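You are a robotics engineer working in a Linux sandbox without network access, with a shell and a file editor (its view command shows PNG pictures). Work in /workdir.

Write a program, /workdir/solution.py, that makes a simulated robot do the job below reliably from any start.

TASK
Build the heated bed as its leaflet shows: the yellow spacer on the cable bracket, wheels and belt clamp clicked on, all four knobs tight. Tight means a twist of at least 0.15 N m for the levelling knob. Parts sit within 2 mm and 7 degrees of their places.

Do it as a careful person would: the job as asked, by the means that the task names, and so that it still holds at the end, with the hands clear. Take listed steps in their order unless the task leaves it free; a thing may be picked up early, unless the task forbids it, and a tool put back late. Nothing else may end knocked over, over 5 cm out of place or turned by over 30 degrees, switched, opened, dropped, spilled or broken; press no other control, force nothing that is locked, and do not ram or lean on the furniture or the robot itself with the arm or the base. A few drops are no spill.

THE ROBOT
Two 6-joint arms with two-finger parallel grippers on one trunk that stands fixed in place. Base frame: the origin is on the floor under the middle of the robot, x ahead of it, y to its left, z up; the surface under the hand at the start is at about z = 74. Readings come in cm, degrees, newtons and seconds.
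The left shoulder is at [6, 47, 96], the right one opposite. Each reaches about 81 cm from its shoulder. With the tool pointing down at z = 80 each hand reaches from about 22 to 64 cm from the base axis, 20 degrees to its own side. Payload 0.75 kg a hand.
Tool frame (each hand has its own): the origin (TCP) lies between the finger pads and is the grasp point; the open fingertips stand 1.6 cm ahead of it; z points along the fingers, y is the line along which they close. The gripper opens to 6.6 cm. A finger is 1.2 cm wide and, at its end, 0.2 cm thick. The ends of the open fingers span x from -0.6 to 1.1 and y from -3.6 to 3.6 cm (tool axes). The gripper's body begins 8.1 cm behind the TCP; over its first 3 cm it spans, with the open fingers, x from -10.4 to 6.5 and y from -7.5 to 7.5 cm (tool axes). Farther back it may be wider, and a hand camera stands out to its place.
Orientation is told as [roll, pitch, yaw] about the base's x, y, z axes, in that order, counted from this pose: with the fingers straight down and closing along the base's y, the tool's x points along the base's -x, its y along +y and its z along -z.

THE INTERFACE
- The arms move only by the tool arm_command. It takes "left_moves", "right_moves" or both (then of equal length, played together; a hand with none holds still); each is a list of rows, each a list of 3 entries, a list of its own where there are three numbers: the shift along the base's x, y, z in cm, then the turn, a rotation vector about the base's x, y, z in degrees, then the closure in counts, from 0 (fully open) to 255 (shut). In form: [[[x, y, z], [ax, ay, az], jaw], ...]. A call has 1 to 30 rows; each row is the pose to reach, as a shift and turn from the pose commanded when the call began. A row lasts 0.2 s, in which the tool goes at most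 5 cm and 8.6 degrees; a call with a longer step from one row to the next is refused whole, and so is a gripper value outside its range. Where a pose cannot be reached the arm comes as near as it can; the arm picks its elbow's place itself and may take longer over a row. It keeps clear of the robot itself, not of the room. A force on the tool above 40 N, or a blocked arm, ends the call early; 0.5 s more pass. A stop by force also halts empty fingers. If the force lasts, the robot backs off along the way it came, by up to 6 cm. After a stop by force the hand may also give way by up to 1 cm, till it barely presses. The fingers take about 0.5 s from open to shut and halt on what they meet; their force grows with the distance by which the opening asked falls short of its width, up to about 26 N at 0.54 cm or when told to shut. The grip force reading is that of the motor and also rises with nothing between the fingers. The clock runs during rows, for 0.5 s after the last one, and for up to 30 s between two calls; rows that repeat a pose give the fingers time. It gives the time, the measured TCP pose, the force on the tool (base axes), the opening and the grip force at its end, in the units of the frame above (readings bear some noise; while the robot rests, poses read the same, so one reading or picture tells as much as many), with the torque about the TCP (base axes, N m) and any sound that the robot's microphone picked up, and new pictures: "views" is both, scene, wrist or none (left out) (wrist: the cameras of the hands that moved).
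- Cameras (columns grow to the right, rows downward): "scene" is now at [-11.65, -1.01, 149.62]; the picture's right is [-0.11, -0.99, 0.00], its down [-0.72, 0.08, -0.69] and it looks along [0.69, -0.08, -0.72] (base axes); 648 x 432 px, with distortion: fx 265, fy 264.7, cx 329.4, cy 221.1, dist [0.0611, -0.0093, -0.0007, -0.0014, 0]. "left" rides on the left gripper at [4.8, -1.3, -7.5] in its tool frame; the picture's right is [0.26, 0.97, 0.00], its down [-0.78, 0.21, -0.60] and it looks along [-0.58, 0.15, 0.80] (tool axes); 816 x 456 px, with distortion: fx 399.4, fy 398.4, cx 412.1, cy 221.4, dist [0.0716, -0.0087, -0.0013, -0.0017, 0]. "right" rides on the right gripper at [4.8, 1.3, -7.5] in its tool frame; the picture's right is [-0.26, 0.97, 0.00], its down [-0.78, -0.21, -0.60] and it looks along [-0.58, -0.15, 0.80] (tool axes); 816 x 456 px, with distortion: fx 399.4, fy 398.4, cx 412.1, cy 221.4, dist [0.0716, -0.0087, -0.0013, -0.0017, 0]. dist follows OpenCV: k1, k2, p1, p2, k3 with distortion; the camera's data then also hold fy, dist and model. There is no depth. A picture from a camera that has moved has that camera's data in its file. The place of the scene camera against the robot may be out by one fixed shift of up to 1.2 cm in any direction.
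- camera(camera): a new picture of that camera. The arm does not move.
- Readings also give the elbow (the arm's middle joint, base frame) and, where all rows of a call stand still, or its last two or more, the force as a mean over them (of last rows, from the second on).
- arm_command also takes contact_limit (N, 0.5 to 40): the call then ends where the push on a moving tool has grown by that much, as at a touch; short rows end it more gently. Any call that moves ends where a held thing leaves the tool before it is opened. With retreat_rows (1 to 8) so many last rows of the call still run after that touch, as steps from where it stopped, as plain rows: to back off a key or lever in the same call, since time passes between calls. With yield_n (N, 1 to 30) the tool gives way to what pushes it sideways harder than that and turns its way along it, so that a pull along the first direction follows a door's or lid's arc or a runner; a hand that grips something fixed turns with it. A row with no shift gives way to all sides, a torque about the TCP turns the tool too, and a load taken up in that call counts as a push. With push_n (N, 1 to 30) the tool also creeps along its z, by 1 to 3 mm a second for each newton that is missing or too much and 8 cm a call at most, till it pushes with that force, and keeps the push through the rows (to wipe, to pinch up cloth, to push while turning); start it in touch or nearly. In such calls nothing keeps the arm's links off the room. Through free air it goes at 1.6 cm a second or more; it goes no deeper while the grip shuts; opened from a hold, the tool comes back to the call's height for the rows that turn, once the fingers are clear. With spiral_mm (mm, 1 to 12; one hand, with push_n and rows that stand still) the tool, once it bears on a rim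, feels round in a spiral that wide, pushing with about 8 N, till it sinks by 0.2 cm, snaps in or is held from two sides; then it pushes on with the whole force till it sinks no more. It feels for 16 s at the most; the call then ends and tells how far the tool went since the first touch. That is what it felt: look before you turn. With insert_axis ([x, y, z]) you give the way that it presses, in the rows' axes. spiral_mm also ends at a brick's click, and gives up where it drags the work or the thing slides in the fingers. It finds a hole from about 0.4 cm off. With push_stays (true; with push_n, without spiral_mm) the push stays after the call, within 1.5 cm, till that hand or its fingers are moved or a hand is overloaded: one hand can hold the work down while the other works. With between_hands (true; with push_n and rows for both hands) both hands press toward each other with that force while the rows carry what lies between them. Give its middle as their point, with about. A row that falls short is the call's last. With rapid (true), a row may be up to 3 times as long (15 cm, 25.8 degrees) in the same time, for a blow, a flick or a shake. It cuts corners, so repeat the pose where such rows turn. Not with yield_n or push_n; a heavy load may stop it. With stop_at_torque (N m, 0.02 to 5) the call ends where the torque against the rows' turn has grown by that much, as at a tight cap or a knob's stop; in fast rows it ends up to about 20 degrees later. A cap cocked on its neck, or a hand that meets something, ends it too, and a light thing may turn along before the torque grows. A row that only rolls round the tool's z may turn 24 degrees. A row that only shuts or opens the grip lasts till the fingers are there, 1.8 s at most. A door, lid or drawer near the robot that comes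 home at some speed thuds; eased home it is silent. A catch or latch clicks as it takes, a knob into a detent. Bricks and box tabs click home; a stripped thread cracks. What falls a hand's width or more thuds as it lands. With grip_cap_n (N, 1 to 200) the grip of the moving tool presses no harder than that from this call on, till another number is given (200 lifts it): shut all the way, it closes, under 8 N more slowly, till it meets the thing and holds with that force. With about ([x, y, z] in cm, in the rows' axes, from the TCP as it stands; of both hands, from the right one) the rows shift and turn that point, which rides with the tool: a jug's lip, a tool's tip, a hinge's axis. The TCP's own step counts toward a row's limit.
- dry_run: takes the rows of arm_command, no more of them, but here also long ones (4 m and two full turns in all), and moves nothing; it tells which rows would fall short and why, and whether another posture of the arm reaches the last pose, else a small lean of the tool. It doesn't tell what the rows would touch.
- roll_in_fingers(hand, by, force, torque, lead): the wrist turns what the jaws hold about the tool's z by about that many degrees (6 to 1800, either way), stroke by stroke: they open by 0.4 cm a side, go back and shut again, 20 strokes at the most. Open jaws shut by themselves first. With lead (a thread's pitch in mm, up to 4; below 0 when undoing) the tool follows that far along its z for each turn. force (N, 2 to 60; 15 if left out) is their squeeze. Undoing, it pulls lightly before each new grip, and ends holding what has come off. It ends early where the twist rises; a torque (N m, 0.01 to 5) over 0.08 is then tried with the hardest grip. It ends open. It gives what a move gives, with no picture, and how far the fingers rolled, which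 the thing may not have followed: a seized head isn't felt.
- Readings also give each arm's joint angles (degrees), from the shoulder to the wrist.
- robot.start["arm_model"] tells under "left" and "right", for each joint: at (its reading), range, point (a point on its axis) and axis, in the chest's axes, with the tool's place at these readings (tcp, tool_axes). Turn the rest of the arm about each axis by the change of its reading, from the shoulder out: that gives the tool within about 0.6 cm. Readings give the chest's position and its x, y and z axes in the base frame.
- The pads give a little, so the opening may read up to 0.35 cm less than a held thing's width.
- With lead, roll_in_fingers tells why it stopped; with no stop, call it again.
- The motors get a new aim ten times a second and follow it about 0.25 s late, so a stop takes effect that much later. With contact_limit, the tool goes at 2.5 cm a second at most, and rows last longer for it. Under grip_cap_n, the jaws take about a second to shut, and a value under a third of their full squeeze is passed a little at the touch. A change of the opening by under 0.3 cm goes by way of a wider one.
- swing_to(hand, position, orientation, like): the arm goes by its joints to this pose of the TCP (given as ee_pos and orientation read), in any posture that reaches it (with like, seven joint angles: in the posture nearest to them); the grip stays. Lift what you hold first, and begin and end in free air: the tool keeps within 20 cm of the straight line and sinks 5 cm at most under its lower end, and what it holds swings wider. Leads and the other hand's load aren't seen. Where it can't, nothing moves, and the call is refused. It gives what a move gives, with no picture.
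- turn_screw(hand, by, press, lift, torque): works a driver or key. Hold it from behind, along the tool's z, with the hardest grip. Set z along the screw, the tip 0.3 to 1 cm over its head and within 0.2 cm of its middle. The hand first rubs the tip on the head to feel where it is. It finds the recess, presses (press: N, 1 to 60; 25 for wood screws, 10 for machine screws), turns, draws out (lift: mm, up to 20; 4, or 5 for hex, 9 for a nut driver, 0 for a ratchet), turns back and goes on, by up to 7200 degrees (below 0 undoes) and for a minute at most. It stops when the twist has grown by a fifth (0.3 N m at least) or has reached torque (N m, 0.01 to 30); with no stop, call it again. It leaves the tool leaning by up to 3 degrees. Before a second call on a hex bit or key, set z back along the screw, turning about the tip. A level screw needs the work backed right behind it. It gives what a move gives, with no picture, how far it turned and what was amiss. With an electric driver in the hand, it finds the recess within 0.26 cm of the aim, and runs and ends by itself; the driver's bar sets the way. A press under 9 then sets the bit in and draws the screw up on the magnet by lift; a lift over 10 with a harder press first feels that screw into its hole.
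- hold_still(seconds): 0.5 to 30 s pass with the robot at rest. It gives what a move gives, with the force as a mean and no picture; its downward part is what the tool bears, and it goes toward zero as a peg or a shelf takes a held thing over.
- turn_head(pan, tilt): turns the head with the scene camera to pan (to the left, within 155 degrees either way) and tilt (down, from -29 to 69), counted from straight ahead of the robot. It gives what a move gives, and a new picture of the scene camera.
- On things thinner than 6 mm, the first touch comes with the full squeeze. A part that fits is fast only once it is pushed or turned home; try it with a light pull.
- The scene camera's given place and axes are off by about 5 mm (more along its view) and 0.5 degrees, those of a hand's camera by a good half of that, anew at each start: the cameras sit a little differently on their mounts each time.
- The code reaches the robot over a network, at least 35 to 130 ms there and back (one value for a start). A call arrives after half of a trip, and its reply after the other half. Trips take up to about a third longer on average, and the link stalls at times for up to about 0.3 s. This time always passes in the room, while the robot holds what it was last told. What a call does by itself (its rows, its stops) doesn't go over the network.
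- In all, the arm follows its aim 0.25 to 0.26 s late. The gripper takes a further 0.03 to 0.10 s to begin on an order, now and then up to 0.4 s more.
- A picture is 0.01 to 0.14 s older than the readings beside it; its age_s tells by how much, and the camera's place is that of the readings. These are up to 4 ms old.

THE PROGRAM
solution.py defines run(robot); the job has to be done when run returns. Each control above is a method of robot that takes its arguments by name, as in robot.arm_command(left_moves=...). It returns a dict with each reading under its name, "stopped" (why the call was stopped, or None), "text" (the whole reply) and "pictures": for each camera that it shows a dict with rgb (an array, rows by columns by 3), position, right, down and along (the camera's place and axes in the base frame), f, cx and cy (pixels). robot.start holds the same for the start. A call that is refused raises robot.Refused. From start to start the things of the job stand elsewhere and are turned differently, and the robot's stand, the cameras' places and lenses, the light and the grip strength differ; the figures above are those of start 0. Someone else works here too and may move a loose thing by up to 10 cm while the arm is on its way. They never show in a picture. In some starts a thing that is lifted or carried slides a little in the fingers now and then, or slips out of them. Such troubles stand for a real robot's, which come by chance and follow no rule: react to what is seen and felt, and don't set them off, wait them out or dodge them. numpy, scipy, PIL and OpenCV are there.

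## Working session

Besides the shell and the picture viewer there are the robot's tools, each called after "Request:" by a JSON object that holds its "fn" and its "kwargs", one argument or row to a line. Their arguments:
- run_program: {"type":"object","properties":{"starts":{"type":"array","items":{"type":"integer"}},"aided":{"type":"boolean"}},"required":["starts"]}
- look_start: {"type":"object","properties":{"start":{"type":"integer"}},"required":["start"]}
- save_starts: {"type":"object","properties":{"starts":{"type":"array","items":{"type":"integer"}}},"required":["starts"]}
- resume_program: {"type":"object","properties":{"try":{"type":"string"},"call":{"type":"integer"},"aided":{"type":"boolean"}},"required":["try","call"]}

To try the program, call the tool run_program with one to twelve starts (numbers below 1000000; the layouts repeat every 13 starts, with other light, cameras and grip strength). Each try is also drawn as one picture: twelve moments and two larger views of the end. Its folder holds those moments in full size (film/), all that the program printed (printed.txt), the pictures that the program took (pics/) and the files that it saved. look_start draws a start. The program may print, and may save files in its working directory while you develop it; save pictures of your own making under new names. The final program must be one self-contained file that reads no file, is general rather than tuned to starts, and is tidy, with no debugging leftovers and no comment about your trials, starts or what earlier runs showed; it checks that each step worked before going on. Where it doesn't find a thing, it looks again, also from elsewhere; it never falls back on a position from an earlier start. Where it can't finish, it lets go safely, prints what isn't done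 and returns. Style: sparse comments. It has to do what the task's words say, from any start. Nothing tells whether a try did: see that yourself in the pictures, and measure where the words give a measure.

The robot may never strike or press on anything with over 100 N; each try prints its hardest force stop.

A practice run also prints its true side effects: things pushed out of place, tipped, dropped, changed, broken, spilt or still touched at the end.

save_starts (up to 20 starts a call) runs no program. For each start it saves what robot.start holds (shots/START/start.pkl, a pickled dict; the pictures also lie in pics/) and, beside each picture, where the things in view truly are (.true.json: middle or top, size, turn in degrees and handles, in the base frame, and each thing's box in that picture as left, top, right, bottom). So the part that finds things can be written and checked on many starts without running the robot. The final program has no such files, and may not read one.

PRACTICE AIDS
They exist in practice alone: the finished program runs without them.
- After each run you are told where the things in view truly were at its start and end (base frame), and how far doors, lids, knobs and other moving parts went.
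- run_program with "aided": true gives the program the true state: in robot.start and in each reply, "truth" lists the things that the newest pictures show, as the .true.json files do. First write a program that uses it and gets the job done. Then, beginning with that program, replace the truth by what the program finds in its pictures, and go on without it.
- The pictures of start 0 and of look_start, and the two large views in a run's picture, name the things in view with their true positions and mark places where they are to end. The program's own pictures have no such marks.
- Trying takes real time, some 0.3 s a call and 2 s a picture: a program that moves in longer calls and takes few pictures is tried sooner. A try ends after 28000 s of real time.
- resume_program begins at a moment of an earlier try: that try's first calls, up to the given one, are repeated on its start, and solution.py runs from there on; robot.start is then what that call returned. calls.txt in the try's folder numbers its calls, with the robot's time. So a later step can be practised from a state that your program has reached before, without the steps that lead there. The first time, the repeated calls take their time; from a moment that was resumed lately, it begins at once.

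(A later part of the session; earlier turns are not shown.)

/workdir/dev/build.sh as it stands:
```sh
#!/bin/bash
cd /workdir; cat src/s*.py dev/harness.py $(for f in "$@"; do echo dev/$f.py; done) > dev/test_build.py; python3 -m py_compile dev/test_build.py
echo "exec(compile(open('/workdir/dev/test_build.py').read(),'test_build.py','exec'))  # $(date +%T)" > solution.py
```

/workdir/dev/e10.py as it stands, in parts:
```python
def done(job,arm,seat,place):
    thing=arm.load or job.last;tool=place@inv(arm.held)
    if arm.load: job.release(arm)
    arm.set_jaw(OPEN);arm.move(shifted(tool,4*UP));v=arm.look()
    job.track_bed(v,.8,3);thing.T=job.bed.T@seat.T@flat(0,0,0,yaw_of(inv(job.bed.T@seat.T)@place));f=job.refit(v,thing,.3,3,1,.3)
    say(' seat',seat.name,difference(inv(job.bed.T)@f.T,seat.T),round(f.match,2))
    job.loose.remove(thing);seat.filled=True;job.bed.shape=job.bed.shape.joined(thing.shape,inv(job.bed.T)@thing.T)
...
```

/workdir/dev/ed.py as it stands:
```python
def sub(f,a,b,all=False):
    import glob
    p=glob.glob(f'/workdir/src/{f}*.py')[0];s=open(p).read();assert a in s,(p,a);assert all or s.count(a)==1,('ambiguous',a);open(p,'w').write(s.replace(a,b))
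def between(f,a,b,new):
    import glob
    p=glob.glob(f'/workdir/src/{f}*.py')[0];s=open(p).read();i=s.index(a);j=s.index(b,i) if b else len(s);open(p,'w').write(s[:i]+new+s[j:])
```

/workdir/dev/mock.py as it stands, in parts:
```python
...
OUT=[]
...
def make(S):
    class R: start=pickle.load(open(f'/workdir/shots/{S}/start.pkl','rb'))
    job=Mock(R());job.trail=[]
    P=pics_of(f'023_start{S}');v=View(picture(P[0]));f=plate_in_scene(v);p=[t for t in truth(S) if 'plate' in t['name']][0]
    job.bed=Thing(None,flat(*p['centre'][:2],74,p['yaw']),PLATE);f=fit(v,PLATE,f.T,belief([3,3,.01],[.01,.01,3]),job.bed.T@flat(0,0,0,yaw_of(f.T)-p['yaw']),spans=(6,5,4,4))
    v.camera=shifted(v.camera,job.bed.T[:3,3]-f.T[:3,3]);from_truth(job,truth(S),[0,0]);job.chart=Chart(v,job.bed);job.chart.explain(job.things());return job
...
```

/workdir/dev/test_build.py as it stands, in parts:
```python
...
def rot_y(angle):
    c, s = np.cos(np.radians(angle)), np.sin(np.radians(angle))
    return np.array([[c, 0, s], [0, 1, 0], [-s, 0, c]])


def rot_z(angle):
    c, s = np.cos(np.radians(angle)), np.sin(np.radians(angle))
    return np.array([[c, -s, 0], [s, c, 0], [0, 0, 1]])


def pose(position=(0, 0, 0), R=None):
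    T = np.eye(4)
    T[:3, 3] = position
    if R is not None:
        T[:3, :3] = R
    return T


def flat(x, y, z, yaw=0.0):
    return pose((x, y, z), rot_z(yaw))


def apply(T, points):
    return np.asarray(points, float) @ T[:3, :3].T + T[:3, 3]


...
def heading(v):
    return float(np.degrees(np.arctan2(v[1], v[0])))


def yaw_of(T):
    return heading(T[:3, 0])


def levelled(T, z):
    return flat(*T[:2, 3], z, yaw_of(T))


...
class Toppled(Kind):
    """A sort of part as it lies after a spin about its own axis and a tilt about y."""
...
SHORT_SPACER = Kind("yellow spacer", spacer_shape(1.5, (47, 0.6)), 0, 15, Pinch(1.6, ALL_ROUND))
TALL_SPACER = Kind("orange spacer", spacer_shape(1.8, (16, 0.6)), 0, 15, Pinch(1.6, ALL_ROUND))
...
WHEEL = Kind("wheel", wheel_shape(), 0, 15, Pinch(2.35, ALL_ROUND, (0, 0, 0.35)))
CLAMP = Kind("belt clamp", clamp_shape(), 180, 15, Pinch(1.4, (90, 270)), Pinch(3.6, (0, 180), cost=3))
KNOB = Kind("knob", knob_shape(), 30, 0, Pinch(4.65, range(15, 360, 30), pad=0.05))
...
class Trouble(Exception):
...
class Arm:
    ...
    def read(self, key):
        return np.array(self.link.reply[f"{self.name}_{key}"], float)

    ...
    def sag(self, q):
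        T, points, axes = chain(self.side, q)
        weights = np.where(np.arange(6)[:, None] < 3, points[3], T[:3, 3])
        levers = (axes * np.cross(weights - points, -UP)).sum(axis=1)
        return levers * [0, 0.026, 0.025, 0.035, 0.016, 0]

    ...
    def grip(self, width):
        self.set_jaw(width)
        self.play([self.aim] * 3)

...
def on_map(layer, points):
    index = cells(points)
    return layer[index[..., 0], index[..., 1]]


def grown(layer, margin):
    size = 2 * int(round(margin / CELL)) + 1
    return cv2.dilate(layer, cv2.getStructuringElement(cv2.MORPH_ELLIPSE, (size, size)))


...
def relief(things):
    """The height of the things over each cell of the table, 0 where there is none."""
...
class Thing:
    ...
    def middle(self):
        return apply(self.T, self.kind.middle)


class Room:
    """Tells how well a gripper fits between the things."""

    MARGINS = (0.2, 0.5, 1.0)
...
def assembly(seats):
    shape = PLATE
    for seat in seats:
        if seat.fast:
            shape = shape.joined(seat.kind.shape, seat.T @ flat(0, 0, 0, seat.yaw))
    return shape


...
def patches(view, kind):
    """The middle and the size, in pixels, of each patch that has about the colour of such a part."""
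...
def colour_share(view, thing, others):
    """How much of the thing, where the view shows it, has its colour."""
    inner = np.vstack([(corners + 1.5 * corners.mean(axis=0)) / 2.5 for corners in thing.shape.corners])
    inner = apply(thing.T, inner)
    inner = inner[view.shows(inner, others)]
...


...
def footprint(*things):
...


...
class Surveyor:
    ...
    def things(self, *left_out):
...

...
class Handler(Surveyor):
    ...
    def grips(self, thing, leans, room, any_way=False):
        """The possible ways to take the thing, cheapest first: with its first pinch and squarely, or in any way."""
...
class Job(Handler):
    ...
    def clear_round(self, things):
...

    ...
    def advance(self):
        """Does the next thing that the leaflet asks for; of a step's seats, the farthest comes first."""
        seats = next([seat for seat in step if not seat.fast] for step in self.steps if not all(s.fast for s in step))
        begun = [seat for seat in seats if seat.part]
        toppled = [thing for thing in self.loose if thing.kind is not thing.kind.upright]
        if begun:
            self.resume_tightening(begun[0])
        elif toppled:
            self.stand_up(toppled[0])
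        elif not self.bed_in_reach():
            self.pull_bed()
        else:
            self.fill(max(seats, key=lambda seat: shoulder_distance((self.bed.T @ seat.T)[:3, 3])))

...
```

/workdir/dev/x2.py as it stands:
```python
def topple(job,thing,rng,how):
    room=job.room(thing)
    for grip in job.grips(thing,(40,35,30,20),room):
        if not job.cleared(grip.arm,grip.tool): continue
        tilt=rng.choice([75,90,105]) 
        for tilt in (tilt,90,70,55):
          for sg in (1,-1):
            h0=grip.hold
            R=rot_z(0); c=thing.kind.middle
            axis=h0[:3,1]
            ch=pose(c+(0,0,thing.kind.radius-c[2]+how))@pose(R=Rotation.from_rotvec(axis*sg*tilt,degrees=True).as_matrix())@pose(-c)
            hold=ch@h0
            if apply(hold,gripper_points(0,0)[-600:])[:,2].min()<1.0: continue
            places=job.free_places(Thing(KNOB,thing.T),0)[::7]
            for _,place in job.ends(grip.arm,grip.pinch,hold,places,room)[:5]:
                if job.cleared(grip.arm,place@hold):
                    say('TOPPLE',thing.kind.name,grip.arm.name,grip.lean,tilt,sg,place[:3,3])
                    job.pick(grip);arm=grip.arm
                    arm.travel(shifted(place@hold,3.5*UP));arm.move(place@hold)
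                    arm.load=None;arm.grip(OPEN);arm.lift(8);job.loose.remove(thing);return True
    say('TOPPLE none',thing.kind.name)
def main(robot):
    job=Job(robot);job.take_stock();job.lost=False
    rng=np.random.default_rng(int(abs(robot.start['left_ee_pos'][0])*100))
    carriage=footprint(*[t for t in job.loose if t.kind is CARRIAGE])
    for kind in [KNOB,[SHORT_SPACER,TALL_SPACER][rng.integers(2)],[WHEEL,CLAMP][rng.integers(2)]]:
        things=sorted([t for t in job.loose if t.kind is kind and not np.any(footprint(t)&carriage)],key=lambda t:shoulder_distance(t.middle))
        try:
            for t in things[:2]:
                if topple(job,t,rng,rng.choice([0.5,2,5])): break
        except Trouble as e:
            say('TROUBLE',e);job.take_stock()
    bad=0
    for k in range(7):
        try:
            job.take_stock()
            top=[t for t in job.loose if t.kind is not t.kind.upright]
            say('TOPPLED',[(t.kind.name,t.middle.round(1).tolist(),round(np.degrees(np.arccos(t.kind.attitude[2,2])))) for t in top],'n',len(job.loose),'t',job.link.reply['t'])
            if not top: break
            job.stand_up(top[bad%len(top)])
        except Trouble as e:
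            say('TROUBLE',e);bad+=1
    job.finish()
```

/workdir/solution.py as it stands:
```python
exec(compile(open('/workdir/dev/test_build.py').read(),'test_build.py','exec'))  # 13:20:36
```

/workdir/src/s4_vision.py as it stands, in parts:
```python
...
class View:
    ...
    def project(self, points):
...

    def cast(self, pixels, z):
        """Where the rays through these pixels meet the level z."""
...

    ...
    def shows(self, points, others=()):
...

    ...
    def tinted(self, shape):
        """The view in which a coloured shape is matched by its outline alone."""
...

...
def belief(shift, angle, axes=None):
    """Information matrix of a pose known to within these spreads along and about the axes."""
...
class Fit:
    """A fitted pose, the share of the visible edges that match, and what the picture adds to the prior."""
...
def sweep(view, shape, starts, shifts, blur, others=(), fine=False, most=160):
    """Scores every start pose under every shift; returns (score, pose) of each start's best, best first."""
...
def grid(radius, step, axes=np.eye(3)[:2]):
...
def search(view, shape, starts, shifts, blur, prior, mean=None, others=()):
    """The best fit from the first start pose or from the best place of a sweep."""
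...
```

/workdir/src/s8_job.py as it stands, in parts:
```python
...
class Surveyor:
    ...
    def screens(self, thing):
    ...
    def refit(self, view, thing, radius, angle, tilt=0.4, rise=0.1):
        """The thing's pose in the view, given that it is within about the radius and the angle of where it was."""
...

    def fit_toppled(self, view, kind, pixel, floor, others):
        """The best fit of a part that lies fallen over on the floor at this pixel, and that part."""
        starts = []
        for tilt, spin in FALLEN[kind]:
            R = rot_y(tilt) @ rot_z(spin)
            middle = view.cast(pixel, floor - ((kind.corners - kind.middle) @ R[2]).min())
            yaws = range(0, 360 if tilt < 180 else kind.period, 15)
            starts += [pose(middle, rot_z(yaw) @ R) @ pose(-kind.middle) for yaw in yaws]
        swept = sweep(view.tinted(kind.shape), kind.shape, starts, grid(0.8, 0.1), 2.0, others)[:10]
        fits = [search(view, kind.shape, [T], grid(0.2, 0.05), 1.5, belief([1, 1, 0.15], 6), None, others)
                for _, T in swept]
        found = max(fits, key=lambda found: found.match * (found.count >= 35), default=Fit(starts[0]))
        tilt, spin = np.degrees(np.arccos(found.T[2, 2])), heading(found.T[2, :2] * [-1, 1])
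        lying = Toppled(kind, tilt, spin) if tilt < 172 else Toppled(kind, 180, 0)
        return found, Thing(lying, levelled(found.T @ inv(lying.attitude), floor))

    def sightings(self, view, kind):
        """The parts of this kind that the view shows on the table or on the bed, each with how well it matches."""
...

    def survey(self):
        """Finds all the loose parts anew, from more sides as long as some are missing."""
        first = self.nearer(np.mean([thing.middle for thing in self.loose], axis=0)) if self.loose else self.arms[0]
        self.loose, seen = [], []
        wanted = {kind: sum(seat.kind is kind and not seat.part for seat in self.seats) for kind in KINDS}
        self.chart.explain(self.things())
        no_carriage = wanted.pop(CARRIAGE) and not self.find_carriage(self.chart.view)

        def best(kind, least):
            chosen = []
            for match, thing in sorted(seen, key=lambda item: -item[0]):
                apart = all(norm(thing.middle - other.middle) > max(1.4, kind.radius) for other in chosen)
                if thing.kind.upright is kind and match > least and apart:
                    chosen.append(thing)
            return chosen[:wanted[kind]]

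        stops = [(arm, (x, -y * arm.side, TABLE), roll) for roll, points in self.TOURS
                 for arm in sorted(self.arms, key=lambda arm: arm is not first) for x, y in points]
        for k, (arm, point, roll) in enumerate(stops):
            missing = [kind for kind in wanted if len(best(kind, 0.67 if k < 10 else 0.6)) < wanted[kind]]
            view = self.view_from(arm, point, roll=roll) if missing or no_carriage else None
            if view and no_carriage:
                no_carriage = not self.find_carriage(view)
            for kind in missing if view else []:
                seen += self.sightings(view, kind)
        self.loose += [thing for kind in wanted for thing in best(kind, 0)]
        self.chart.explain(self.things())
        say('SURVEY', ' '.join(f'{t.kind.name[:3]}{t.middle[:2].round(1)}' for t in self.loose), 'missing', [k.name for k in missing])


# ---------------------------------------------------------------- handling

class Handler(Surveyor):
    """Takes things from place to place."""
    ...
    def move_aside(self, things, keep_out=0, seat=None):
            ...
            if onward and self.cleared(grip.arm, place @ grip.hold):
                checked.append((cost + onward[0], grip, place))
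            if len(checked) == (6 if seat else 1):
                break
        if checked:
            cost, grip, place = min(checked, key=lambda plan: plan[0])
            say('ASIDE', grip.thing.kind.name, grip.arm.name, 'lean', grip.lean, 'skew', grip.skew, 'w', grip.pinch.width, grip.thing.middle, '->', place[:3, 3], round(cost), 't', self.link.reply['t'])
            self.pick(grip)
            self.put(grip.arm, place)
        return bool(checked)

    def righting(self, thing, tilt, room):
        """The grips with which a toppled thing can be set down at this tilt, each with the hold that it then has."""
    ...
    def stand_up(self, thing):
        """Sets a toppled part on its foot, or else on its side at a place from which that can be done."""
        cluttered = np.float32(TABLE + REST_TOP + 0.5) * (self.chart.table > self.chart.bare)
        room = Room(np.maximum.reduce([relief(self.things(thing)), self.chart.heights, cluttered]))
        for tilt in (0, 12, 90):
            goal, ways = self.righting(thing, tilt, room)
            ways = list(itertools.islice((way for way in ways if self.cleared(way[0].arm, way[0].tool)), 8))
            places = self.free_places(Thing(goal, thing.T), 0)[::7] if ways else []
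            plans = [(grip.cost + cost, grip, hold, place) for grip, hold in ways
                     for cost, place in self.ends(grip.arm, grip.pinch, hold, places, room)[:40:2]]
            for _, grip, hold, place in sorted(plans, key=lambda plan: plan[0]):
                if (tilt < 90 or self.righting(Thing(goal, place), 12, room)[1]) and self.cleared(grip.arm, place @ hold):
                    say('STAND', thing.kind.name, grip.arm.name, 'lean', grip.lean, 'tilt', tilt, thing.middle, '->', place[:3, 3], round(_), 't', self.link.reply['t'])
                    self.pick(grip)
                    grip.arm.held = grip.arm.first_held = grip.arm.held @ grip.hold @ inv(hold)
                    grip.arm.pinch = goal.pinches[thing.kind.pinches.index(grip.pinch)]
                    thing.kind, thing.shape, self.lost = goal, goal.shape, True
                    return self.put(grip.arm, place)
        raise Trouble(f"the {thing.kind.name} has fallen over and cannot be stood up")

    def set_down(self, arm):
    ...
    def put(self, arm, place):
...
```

View /workdir/pics/a.png

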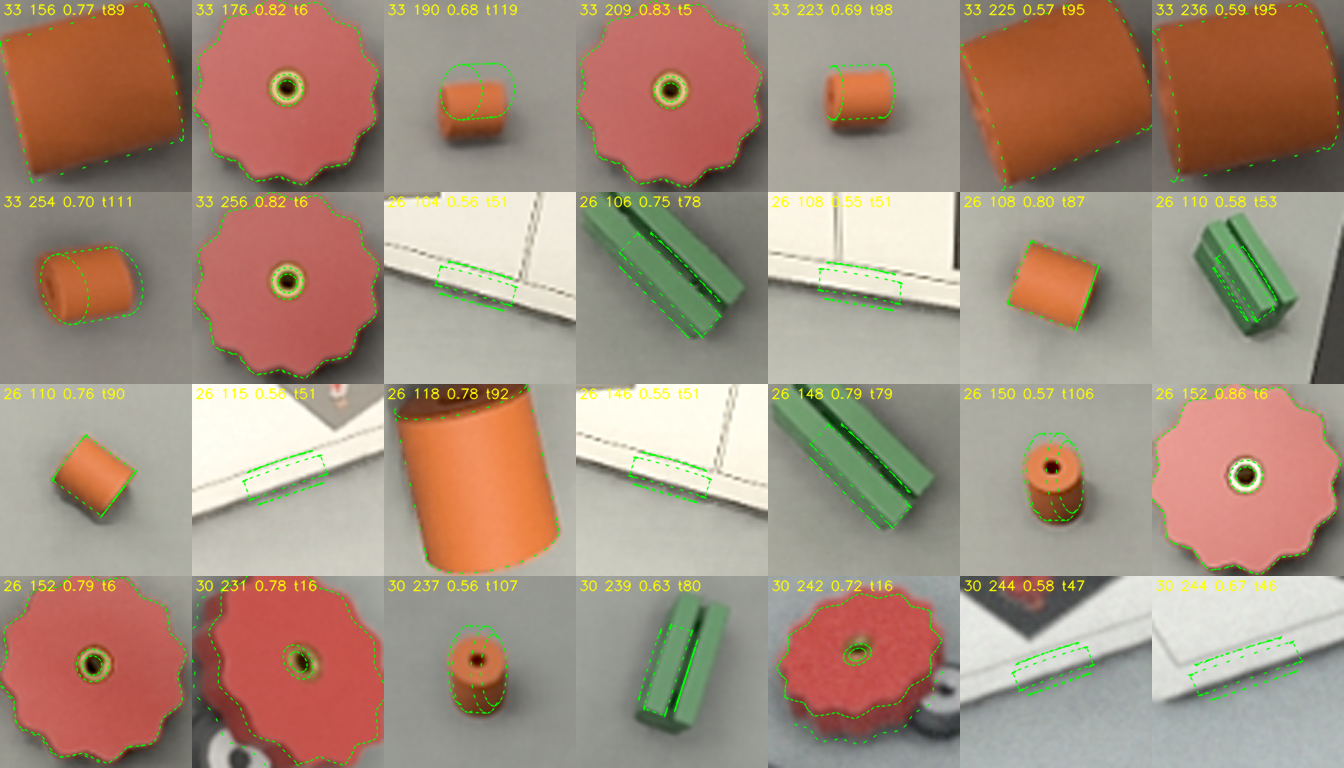

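```bash
cd /workdir/dev; cat > /tmp/e.py <<'E'
from ed import *
between('s8','    def fit_toppled(','    def survey(self):','''    def suspects(self, view, kind):
        """Parts of this kind, set upright on the table or the bed wherever the view shows a patch like them."""
        floors = np.maximum(cv2.medianBlur(relief([self.bed]), 5), TABLE)
        for pixel, size in patches(view, kind):
            for z in TABLE + np.array([DECK + CARRIAGE_TOP, PLATE_TOP, 0]):
                middle = view.cast(pixel, z + kind.middle[2])
                if on_map(floors, middle) > z - 0.1 and (z < TABLE + 1 or self.steps[2][0].fast):
                    break
            thing = Thing(kind, pose(middle - kind.middle))
            expected = cv2.contourArea(cv2.convexHull(np.float32(view.project(apply(thing.T, kind.corners)))))
            if norm(middle - view.eye) < 55 and on_map(self.chart.area, middle) and 0.25 < size / expected < 2:
                yield thing

    def sighting(self, view, thing, found):
        """The thing where it was found and how well it matches, in a list that is empty for a poor match."""
        match = found.match - 0.12 * bool(on_map(self.chart.heights, thing.middle))
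        thing.T = levelled(found.T, thing.T[2, 3])
        share = colour_share(view, thing, self.screens(thing)) if thing.shape.colour else 1
        return [(match, thing)] if found.count >= 35 and match * min(1, share / 0.8) > 0.55 else []

    def toppled_sighting(self, view, suspect):
        """The best match of a part that lies fallen over where the suspect stands."""
        kind, floor, others, starts = suspect.kind, suspect.T[2, 3], self.screens(suspect), []
        if not view.shows(suspect.middle, others)[0] or view.shows(apply(suspect.T, kind.corners)).mean() < 0.9:
            return []
        for tilt, spin in FALLEN[kind]:
            R = rot_y(tilt) @ rot_z(spin)
            middle = view.cast(view.project(suspect.middle), floor - ((kind.corners - kind.middle) @ R[2]).min())
            starts += [pose(middle, rot_z(yaw) @ R) @ pose(-kind.middle) for yaw in ALL_ROUND]
        swept = sweep(view.tinted(kind.shape), kind.shape, starts, grid(0.8, 0.1), 2.0, others)[:10]
        fits = [search(view, kind.shape, [T], grid(0.2, 0.05), 1.5, belief([1, 1, 0.15], 6), None, others)
                for _, T in swept]
        found = max(fits, key=lambda found: found.match * (found.count >= 35), default=Fit(starts[0]))
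        lying = Toppled(kind, np.degrees(np.arccos(found.T[2, 2])), heading(found.T[2, :2] * [-1, 1]))
        found.T = found.T @ inv(lying.attitude)
        return self.sighting(view, Thing(lying, suspect.T), found)

''')
sub('s8',"self.loose, seen = [], []\n","self.loose, seen, views = [], [], []\n")
sub('s8','''            for kind in missing if view else []:
                seen += self.sightings(view, kind)
        self.loose +=''','''            for kind in missing if view else []:
                views.append((view, kind))
                for thing in self.suspects(view, kind):
                    seen += self.sighting(view, thing, self.refit(view, thing, 1.0, kind.period / 2))
        known = [thing for kind in wanted for thing in best(kind, 0.6)]
        for view, kind in views:
            for thing in self.suspects(view, kind) if kind in missing and kind in self.handled & set(FALLEN) else []:
                if all(norm(thing.middle - other.middle) > max(1.4, 0.7 * other.kind.radius) for other in known):
                    seen += self.toppled_sighting(view, thing)
        self.loose +=''')
sub('s8','''        """Finds all the loose parts anew, from more sides as long as some are missing."""''',
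'''        """Finds all the loose parts anew, from more sides as long as some are missing; those may have toppled."""''')
E
PYTHONPATH=. python3 /tmp/e.py; grep -n "class Fit" -A10 ../src/s4_vision.py; grep -n "class View" -A50 ../src/s4_vision.py; grep -n "def sightings" -A18 old/src_032/s8_job.py; free -g
```

```text
159:class Fit:
160-    """A fitted pose, the share of the visible edges that match, and what the picture adds to the prior."""
161-
162-    def __init__(self, T, match=0.0, count=0, information=np.zeros((6, 6))):
163-        self.T, self.match, self.count, self.information = T, match, count, information
164-
165-
166-def fit(view, shape, T, prior, mean=None, spans=(6, 3, 2, 2), others=()):
167-    """Moves the shape from T until its edges lie on those of the picture."""
168-    mean = T if mean is None else mean
169-    for span in spans:
5:class View:
6-    """An undistorted picture, the camera's pose, and the solids known to stand in its way."""
7-
8-    def __init__(self, picture, camera=None, screens=()):
9-        rgb = np.asarray(picture["rgb"])[:, :, :3].astype(np.float32) / 255
10-        self.K = np.array([[picture["f"], 0, picture["cx"]],
11-                           [0, picture.get("fy", picture["f"]), picture["cy"]], [0, 0, 1]])
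12-        self.size = rgb.shape[1], rgb.shape[0]
13-        dist = np.asarray(picture.get("dist", np.zeros(5)), float)
14-        u, v = cv2.initUndistortRectifyMap(self.K, dist, None, self.K, self.size, cv2.CV_32FC1)
15-        self.rgb = np.clip(cv2.remap(rgb, u, v, cv2.INTER_CUBIC, borderMode=cv2.BORDER_REPLICATE), 0, 1)
16-        self.valid = (u > 2) & (v > 2) & (u < self.size[0] - 3) & (v < self.size[1] - 3)
17-        self.lab = cv2.GaussianBlur(cv2.cvtColor(self.rgb, cv2.COLOR_RGB2Lab), (0, 0), 0.7)
18-        self.camera = stated_pose(picture) if camera is None else camera
19-        self.screens = list(screens)
20-        self.slopes, self.tints, self.outlines = {}, {}, False
21-
22-    @property
23-    def eye(self):
24-        return self.camera[:3, 3]
25-
26-    def local(self, points):
27-        return (points - self.eye) @ self.camera[:3, :3]
28-
29-    def project(self, points):
30-        p = self.local(np.asarray(points, float))
31-        return p[..., :2] / np.maximum(p[..., 2:], 0.5) * self.K[[0, 1], [0, 1]] + self.K[:2, 2]
32-
33-    def cast(self, pixels, z):
34-        """Where the rays through these pixels meet the level z."""
35-        p = (np.asarray(pixels, float) - self.K[:2, 2]) / self.K[[0, 1], [0, 1]]
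36-        rays = np.concatenate([p, np.ones_like(p[..., :1])], axis=-1) @ self.camera[:3, :3].T
37-        return self.eye + rays * (z - self.eye[2]) / np.minimum(rays[..., 2:], -1e-3)
38-
39-    def within(self, pixels):
40-        u, v = np.moveaxis(np.rint(pixels).astype(int), -1, 0)
41-        inside = (u >= 0) & (v >= 0) & (u < self.size[0]) & (v < self.size[1])
42-        return inside & self.valid[v * inside, u * inside]
43-
44-    def shows(self, points, others=()):
45-        points = np.atleast_2d(np.asarray(points, float))
46-        clear = self.within(self.project(points)) & (self.local(points)[:, 2] > 1)
47-        for shape, T, margin in [*self.screens, *others]:
48-            back = inv(T)
49-            clear[clear] = ~hidden(apply(back, self.eye), apply(back, points[clear]), shape.solids, margin)
50-        return clear
51-
52-    def chroma(self):
53-        """Hue and saturation as a complex number for each pixel, with the colour cast taken out."""
54-        if None not in self.tints:
55-            rgb = cv2.GaussianBlur(self.rgb, (0, 0), 0.7)
187:    def sightings(self, view, kind):
188-        """The parts of this kind that the view shows on the table or on the bed, each with how well it matches."""
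189-        floors = np.maximum(cv2.medianBlur(relief([self.bed]), 5), TABLE)
190-        for pixel, size in patches(view, kind):
191-            for z in TABLE + np.array([DECK + CARRIAGE_TOP, PLATE_TOP, 0]):
192-                middle = view.cast(pixel, z + kind.middle[2])
193-                if on_map(floors, middle) > z - 0.1 and (z < TABLE + 1 or self.steps[2][0].fast):
194-                    break
195-            thing = Thing(kind, pose(middle - kind.middle))
196-            expected = cv2.contourArea(cv2.convexHull(np.float32(view.project(apply(thing.T, kind.corners)))))
197-            if norm(middle - view.eye) < 55 and on_map(self.chart.area, middle) and 0.25 < size / expected < 2:
198-                found = self.refit(view, thing, 1.0, kind.period / 2)
199-                thing.T = flat(*found.T[:2, 3], z, yaw_of(found.T))
200-                share = colour_share(view, thing, self.screens(thing)) if kind.shape.colour else 1
201-                match = found.match - 0.12 * bool(on_map(self.chart.heights, middle))
202-                if found.count >= 35 and match * min(1, share / 0.8) > 0.55:
203-                    yield match, thing
204-
205-    def survey(self):
               total        used        free      shared  buff/cache   available
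Mem:               3           0           3           0           0           3
Swap:              0           0           0
```

```bash
cd /workdir/dev; cat > /tmp/e.py <<'E'
from ed import *
sub('s8',"self.loose, seen, views = [], [], []\n","self.loose, seen, fallen = [], [], []\n")
between('s8','''            for kind in missing if view else []:''','''        self.loose += [thing for kind in wanted''','''            known = [thing for kind in wanted for thing in best(kind, 0.6)]
            for kind in missing if view else []:
                for thing in self.suspects(view, kind):
                    if k >= 10 and kind in self.handled and kind in FALLEN and thing.apart_from(known):
                        fallen += self.toppled_sighting(view, thing)
                    seen += self.sighting(view, thing, self.refit(view, thing, 1.0, kind.period / 2))
        seen += [(match, thing) for match, thing in fallen if thing.kind.upright in missing]
''')
sub('s8','''                apart = all(norm(thing.middle - other.middle) > max(1.4, kind.radius) for other in chosen)
                if thing.kind.upright is kind and match > least and apart:
''','''                if thing.kind.upright is kind and match > least and thing.apart_from(chosen):
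''')
sub('s7','''        return apply(self.T, self.kind.middle)
''','''        return apply(self.T, self.kind.middle)

    def apart_from(self, things):
        return all(norm(self.middle - other.middle) > max(1.4, min(self.kind.radius, other.kind.radius))
                   for other in things)
''')
sub('s8','''        """Sets a toppled part on its foot, or else on its side at a place from which that can be done."""
''','''        """Sets a toppled part on its foot, or else on its side at a place from which that can be done.

        Returns whether there was a way.
        """
''')
sub('s8','''                    return self.put(grip.arm, place)
        raise Trouble(f"the {thing.kind.name} has fallen over and cannot be stood up")
''','''                    self.put(grip.arm, place)
                    return True
        return False
''')
sub('s9','''            self.stand_up(toppled[0])
''','''            if not (any(map(self.stand_up, toppled)) or self.clear_round(toppled)):
                raise Trouble(f"the {toppled[0].kind.name} has fallen over and cannot be stood up")
''')
E
PYTHONPATH=. python3 /tmp/e.py; grep -n "def survey" -A36 ../src/s8_job.py; cat mock.py | head -40
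```

```text
230:    def survey(self):
231-        """Finds all the loose parts anew, from more sides as long as some are missing; those may have toppled."""
232-        first = self.nearer(np.mean([thing.middle for thing in self.loose], axis=0)) if self.loose else self.arms[0]
233-        self.loose, seen, fallen = [], [], []
234-        wanted = {kind: sum(seat.kind is kind and not seat.part for seat in self.seats) for kind in KINDS}
235-        self.chart.explain(self.things())
236-        no_carriage = wanted.pop(CARRIAGE) and not self.find_carriage(self.chart.view)
237-
238-        def best(kind, least):
239-            chosen = []
240-            for match, thing in sorted(seen, key=lambda item: -item[0]):
241-                if thing.kind.upright is kind and match > least and thing.apart_from(chosen):
242-                    chosen.append(thing)
243-            return chosen[:wanted[kind]]
244-
245-        stops = [(arm, (x, -y * arm.side, TABLE), roll) for roll, points in self.TOURS
246-                 for arm in sorted(self.arms, key=lambda arm: arm is not first) for x, y in points]
247-        for k, (arm, point, roll) in enumerate(stops):
248-            missing = [kind for kind in wanted if len(best(kind, 0.67 if k < 10 else 0.6)) < wanted[kind]]
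249-            view = self.view_from(arm, point, roll=roll) if missing or no_carriage else None
250-            if view and no_carriage:
251-                no_carriage = not self.find_carriage(view)
252-            known = [thing for kind in wanted for thing in best(kind, 0.6)]
253-            for kind in missing if view else []:
254-                for thing in self.suspects(view, kind):
255-                    if k >= 10 and kind in self.handled and kind in FALLEN and thing.apart_from(known):
256-                        fallen += self.toppled_sighting(view, thing)
257-                    seen += self.sighting(view, thing, self.refit(view, thing, 1.0, kind.period / 2))
258-        seen += [(match, thing) for match, thing in fallen if thing.kind.upright in missing]
259-        self.loose += [thing for kind in wanted for thing in best(kind, 0)]
260-        self.chart.explain(self.things())
261-        say('SURVEY', ' '.join(f'{t.kind.name[:3]}{t.middle[:2].round(1)}' for t in self.loose), 'missing', [k.name for k in missing])
262-
263-
264-# ---------------------------------------------------------------- handling
265-
266-class Handler(Surveyor):
from dv import *
exec(open('h2.py').read())
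OUT=[]
def say(*a): pass
class Mock(Job):
    def cleared(s,arm,tool): return True
    def pick(s,g): g.arm.load,g.arm.held,g.arm.pinch=g.thing,inv(g.hold),g.pinch;s.g=g
    def put(s,arm,place,skew=0):
        t=arm.load;OUT.append(f'aside {t.kind.name[:4]} {arm.name[0]}{s.g.lean}/{skew}/{t.kind.pinches.index(s.g.pinch)} {t.middle[:2].round()}->{place[:3,3].round(1)}');t.T=place;arm.load=None;s.trail.append(copy.copy(t))
    def mount(s,g,seat):
        OUT.append(f'{seat.kind.name[:2]}:{g.arm.name[0]}{g.lean}c{g.cost:.0f}');s.loose.remove(g.thing);seat.part=g.thing;seat.fast=True;s.bed.shape=s.bed.shape.joined(g.thing.shape,seat.T)
    def pull_bed(s):
        cost,g,shift,swept,in_way=s.plan_pull()
        if in_way:
            if not s.move_aside(in_way[:1],grown(swept,3.0)) and not s.move_aside(in_way[:1],swept): raise Trouble('in way')
            return
        x,y,yaw=trailed(s.bed.T,(inv(s.bed.T)@g.thing.T)[:2,3],shift[None])[0];OUT.append(f'pull {g.arm.name[0]}{g.lean} {shift} -> {x:.1f},{y:.1f},{yaw-yaw_of(s.bed.T):.0f}');s.bed.T=flat(x,y,74,yaw)
    def find_bed(s): pass
    def survey(s): pass
def make(S):
    class R: start=pickle.load(open(f'/workdir/shots/{S}/start.pkl','rb'))
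    job=Mock(R());job.trail=[]
    P=pics_of(f'023_start{S}');v=View(picture(P[0]));f=plate_in_scene(v);p=[t for t in truth(S) if 'plate' in t['name']][0]
    job.bed=Thing(None,flat(*p['centre'][:2],74,p['yaw']),PLATE);f=fit(v,PLATE,f.T,belief([3,3,.01],[.01,.01,3]),job.bed.T@flat(0,0,0,yaw_of(f.T)-p['yaw']),spans=(6,5,4,4))
    v.camera=shifted(v.camera,job.bed.T[:3,3]-f.T[:3,3]);from_truth(job,truth(S),[0,0]);job.chart=Chart(v,job.bed);job.chart.explain(job.things());return job
if __name__=='__main__':
  for S in map(int,sys.argv[1:]):
    job=make(S);OUT.clear();t0=time.time()
    try:
        for k in range(34):
            if all(s.fast for s in job.seats): break
            job.advance()
    except Trouble as e: OUT.append('TROUBLE '+str(e))
    print(S,f'{time.time()-t0:.0f}s',' | '.join(OUT),flush=True)
```

```bash
cd /workdir/dev; cat > mock3.py <<'E'
exec(open('mock.py').read().split("if __name__")[0])
from multiprocessing import Pool
def trial(n):
    rng=np.random.default_rng(n);S=[1,2,4,6,7,9,10,11,12][n%9];job=make(S);OUT.clear()
    kind,tilt,spin=[(TALL_SPACER,90,0),(SHORT_SPACER,90,0),(WHEEL,90,0),(CLAMP,90,0),(KNOB,90,0),(KNOB,180,0),(KNOB,30,0)][n%7]
    x,y=rng.uniform(36,42),rng.uniform(-8,8);job.bed.T=flat(x,y,74,yaw_of(job.bed.T))
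    for s in job.seats:
        if s.kind is kind: break
        t=[t for t in job.loose if t.kind is s.kind][0];job.loose.remove(t);s.part=t;s.fast=True
    job.bed.shape=assembly(job.seats)
    job.chart.bare|=job.chart.table&grown(footprint(job.bed),4)
    t=[t for t in job.loose if t.kind is kind][0];job.loose.remove(t)
    job.loose=[o for o in job.loose if not np.any(footprint(o)&footprint(job.bed))]
    K=Toppled(kind,tilt,spin);H=relief(job.things())
    while True:
        p=np.array([rng.uniform(28,55),rng.uniform(-32,15)]);z=on_map(H,p)
        if z>74.4: continue
        t=Thing(K,flat(*p,max(z,74),rng.uniform(0,360)))
        if H[footprint(t)>0].max()<=max(z,74)+.01: break
    job.loose.append(t);t0=time.time();res='ok'
    for k in range(5):
        tl=np.degrees(np.arccos(t.kind.attitude[2,2]))
        if tl<15: break
        if not (job.stand_up(t) or job.clear_round([t])): res='DEAD';break
    else: res='LOOP'
    return f"{n} {res} {kind.name[:6]} t{tilt} {p.round()} z{z:.1f} yaw {yaw_of(job.bed.T):.0f} {time.time()-t0:.0f}s "+' | '.join(o[6:].split('[')[0] for o in OUT)
if __name__=='__main__':
    for r in Pool(2).imap(trial,range(int(sys.argv[1]),int(sys.argv[2]))): print(r,flush=True)
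E
time timeout 560 python3 mock3.py 0 42
```

```text
multiprocessing.pool.RemoteTraceback: 
"""
Traceback (most recent call last):
  File "/workdir/dev/mock3.py", line 24, in trial
    if not (job.stand_up(t) or job.clear_round([t])): res='DEAD';break
            ~~~~~~~~~~~~^^^
  File "/workdir/src/s8_job.py", line 415, in stand_up
    self.put(grip.arm, place)
    ~~~~~~~~^^^^^^^^^^^^^^^^^
  File "<string>", line 9, in put
ValueError: tuple.index(x): x not in tuple
"""

The above exception was the direct cause of the following exception:

Traceback (most recent call last):
  File "/workdir/dev/mock3.py", line 28, in <module>
    for r in Pool(2).imap(trial,range(int(sys.argv[1]),int(sys.argv[2]))): print(r,flush=True)
             ~~~~~~~~~~~~^^^^^^^^^^^^^^^^^^^^^^^^^^^^^^^^^^^^^^^^^^^^^^^^
ValueError: tuple.index(x): x not in tuple

real	0m5.140s
user	0m8.912s
sys	0m0.301s
```

```bash
cd /workdir/dev; sed -i '2a def _put(s,arm,place):\n    t=arm.load;OUT.append(f"      {t.kind.name[:4]} {arm.name[0]}{s.g.lean}/{s.g.skew}/w{s.g.pinch.width:.1f} ->t{np.degrees(np.arccos(getattr(t.kind,chr(97)+chr(116)+chr(116)+chr(105)+chr(116)+chr(117)+chr(100)+chr(101),np.eye(4))[2,2])):.0f}");t.T=place;arm.load=None\nMock.put=_put' mock3.py; time timeout 560 python3 mock3.py 0 42
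```

```text
0 ok orange t90 [ 29. -31.] z0.0 yaw -92 5s oran r0/12/w1.6 ->t90 | oran r-25/0/w1.6 ->t12
1 ok yellow t90 [32. 13.] z74.3 yaw -97 3s yell l-25/-12/w1.6 ->t12
2 ok wheel t90 [ 50. -28.] z0.0 yaw -87 3s whee r-25/12/w2.4 ->t12
3 ok belt c t90 [ 48. -27.] z0.0 yaw -90 7s belt r0/0/w1.4 ->t90 | belt r-25/0/w3.6 ->t12
4 ok knob t90 [ 44. -14.] z0.0 yaw -90 3s knob r-40/0/w4.8 ->t0
5 ok knob t180 [ 38. -13.] z0.0 yaw -90 6s knob r-30/0/w4.8 ->t90 | knob r-40/0/w4.8 ->t0
6 ok knob t30 [ 31. -30.] z0.0 yaw 86 1s knob r0/0/w4.8 ->t0
7 ok orange t90 [ 49. -21.] z0.0 yaw -90 4s oran r0/-12/w1.8 ->t90 | oran r-40/12/w1.6 ->t0
8 ok yellow t90 [37.  5.] z74.3 yaw -90 2s yell r-40/-12/w1.6 ->t0
9 ok wheel t90 [44.  5.] z74.3 yaw -92 6s whee l0/0/w1.0 ->t90 | whee l-25/0/w2.4 ->t12
10 ok belt c t90 [32.  0.] z74.3 yaw -97 5s belt r0/0/w1.4 ->t90 | belt r45/12/w3.6 ->t0
11 ok knob t90 [32. 12.] z74.3 yaw -87 3s knob l45/0/w4.8 ->t0
12 ok knob t180 [ 33. -24.] z0.0 yaw -90 6s knob r-35/12/w4.8 ->t90 | knob r-40/0/w4.8 ->t0
13 ok knob t30 [ 50. -20.] z0.0 yaw -90 1s knob r0/0/w4.8 ->t0
14 ok orange t90 [47.  8.] z74.3 yaw -90 5s oran l0/0/w1.8 ->t90 | oran l45/0/w1.6 ->t0
15 ok yellow t90 [ 37. -30.] z0.0 yaw 86 5s yell r0/0/w1.6 ->t90 | yell r-25/12/w1.6 ->t12
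16 ok wheel t90 [ 31. -16.] z0.0 yaw -90 2s whee r-25/-12/w2.4 ->t12
17 ok belt c t90 [ 43. -15.] z74.3 yaw -90 2s belt r-25/-12/w3.6 ->t12
18 ok knob t90 [ 36. -28.] z0.0 yaw -92 2s knob r-40/-12/w4.8 ->t0
19 DEAD knob t180 [ 35. -29.] z0.0 yaw -97 2s 
20 ok knob t30 [ 39. -29.] z0.0 yaw -87 1s knob r30/12/w4.8 ->t12
21 ok orange t90 [ 47. -28.] z0.0 yaw -90 6s oran r20/0/w1.6 ->t90 | oran r-25/0/w1.6 ->t12
22 ok yellow t90 [30. -1.] z74.3 yaw -90 3s yell r-40/0/w1.6 ->t0
23 ok wheel t90 [ 31. -27.] z0.0 yaw -90 1s whee r-25/12/w2.4 ->t12
24 ok belt c t90 [ 52. -28.] z0.0 yaw 86 2s belt r-25/0/w3.6 ->t12
25 ok knob t90 [33. 15.] z0.0 yaw -90 3s knob l-40/0/w4.8 ->t0
26 DEAD knob t180 [ 42. -16.] z74.3 yaw -90 3s knob r0/0/w4.7 ->t0
27 ok knob t30 [ 49. -32.] z0.0 yaw -92 1s knob r0/12/w4.8 ->t0
28 ok orange t90 [37.  9.] z74.3 yaw -97 3s oran l-25/0/w1.6 ->t12
29 ok yellow t90 [ 39. -14.] z0.0 yaw -87 1s yell r45/-12/w1.6 ->t0
30 ok wheel t90 [ 51. -17.] z0.0 yaw -90 5s whee r0/0/w2.4 ->t90 | whee r-25/0/w2.4 ->t12
31 ok belt c t90 [ 46. -30.] z0.0 yaw -90 2s belt r-40/0/w3.6 ->t0
32 ok knob t90 [ 38. -17.] z0.0 yaw -90 2s knob r-40/0/w4.8 ->t0
33 ok knob t180 [ 53. -20.] z0.0 yaw 86 6s knob r-30/-12/w4.8 ->t90 | knob r-40/-12/w4.8 ->t0
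34 DEAD knob t30 [35. -1.] z74.3 yaw -90 3s 
35 ok orange t90 [53. 13.] z0.0 yaw -90 7s oran l0/0/w1.6 ->t90 | oran l-25/0/w1.6 ->t12
36 ok yellow t90 [ 52. -13.] z0.0 yaw -92 2s yell r45/0/w1.6 ->t0
37 ok wheel t90 [30.  1.] z74.3 yaw -97 4s whee l-25/12/w2.4 ->t12
38 ok belt c t90 [47. -2.] z74.3 yaw -87 4s belt r-10/12/w3.6 ->t90 | belt r45/-12/w3.6 ->t0
39 ok knob t90 [ 32. -18.] z0.0 yaw -90 2s knob r-40/-12/w4.8 ->t0
40 DEAD knob t180 [ 31. -27.] z0.0 yaw -90 4s knob r0/0/w4.7 ->t0
41 ok knob t30 [31.  7.] z74.3 yaw -90 2s knob l5/-12/w4.8 ->t0
real	1m42.373s
user	3m13.540s
sys	0m1.226s
```

```bash
cd /workdir/dev; python3 - <<'E'
s=open('x2.py').read()
s=s.replace("for grip in job.grips(thing,(40,35,30,20),room):","for grip in job.grips(thing,(50,),room)+job.grips(thing,(40,),room):")
s=s.replace("tilt=rng.choice([75,90,105]) ","tilt=90").replace("for tilt in (tilt,90,70,55):","for tilt in (90,85,80):")
s=s.replace("rng.choice([0.5,2,5])","0.4").replace("[KNOB,[SHORT_SPACER,TALL_SPACER][rng.integers(2)],[WHEEL,CLAMP][rng.integers(2)]]","[[KNOB,CLAMP][rng.integers(2)],[TALL_SPACER,WHEEL][rng.integers(2)]]")
s=s.replace("            job.stand_up(top[bad%len(top)])","            if not (any(map(job.stand_up,top)) or job.clear_round(top)): raise Trouble('cannot')")
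s=s.replace("range(7)","range(6)")
open('x2.py','w').write(s)
E
./build.sh x2
```

```text
(no output)
```

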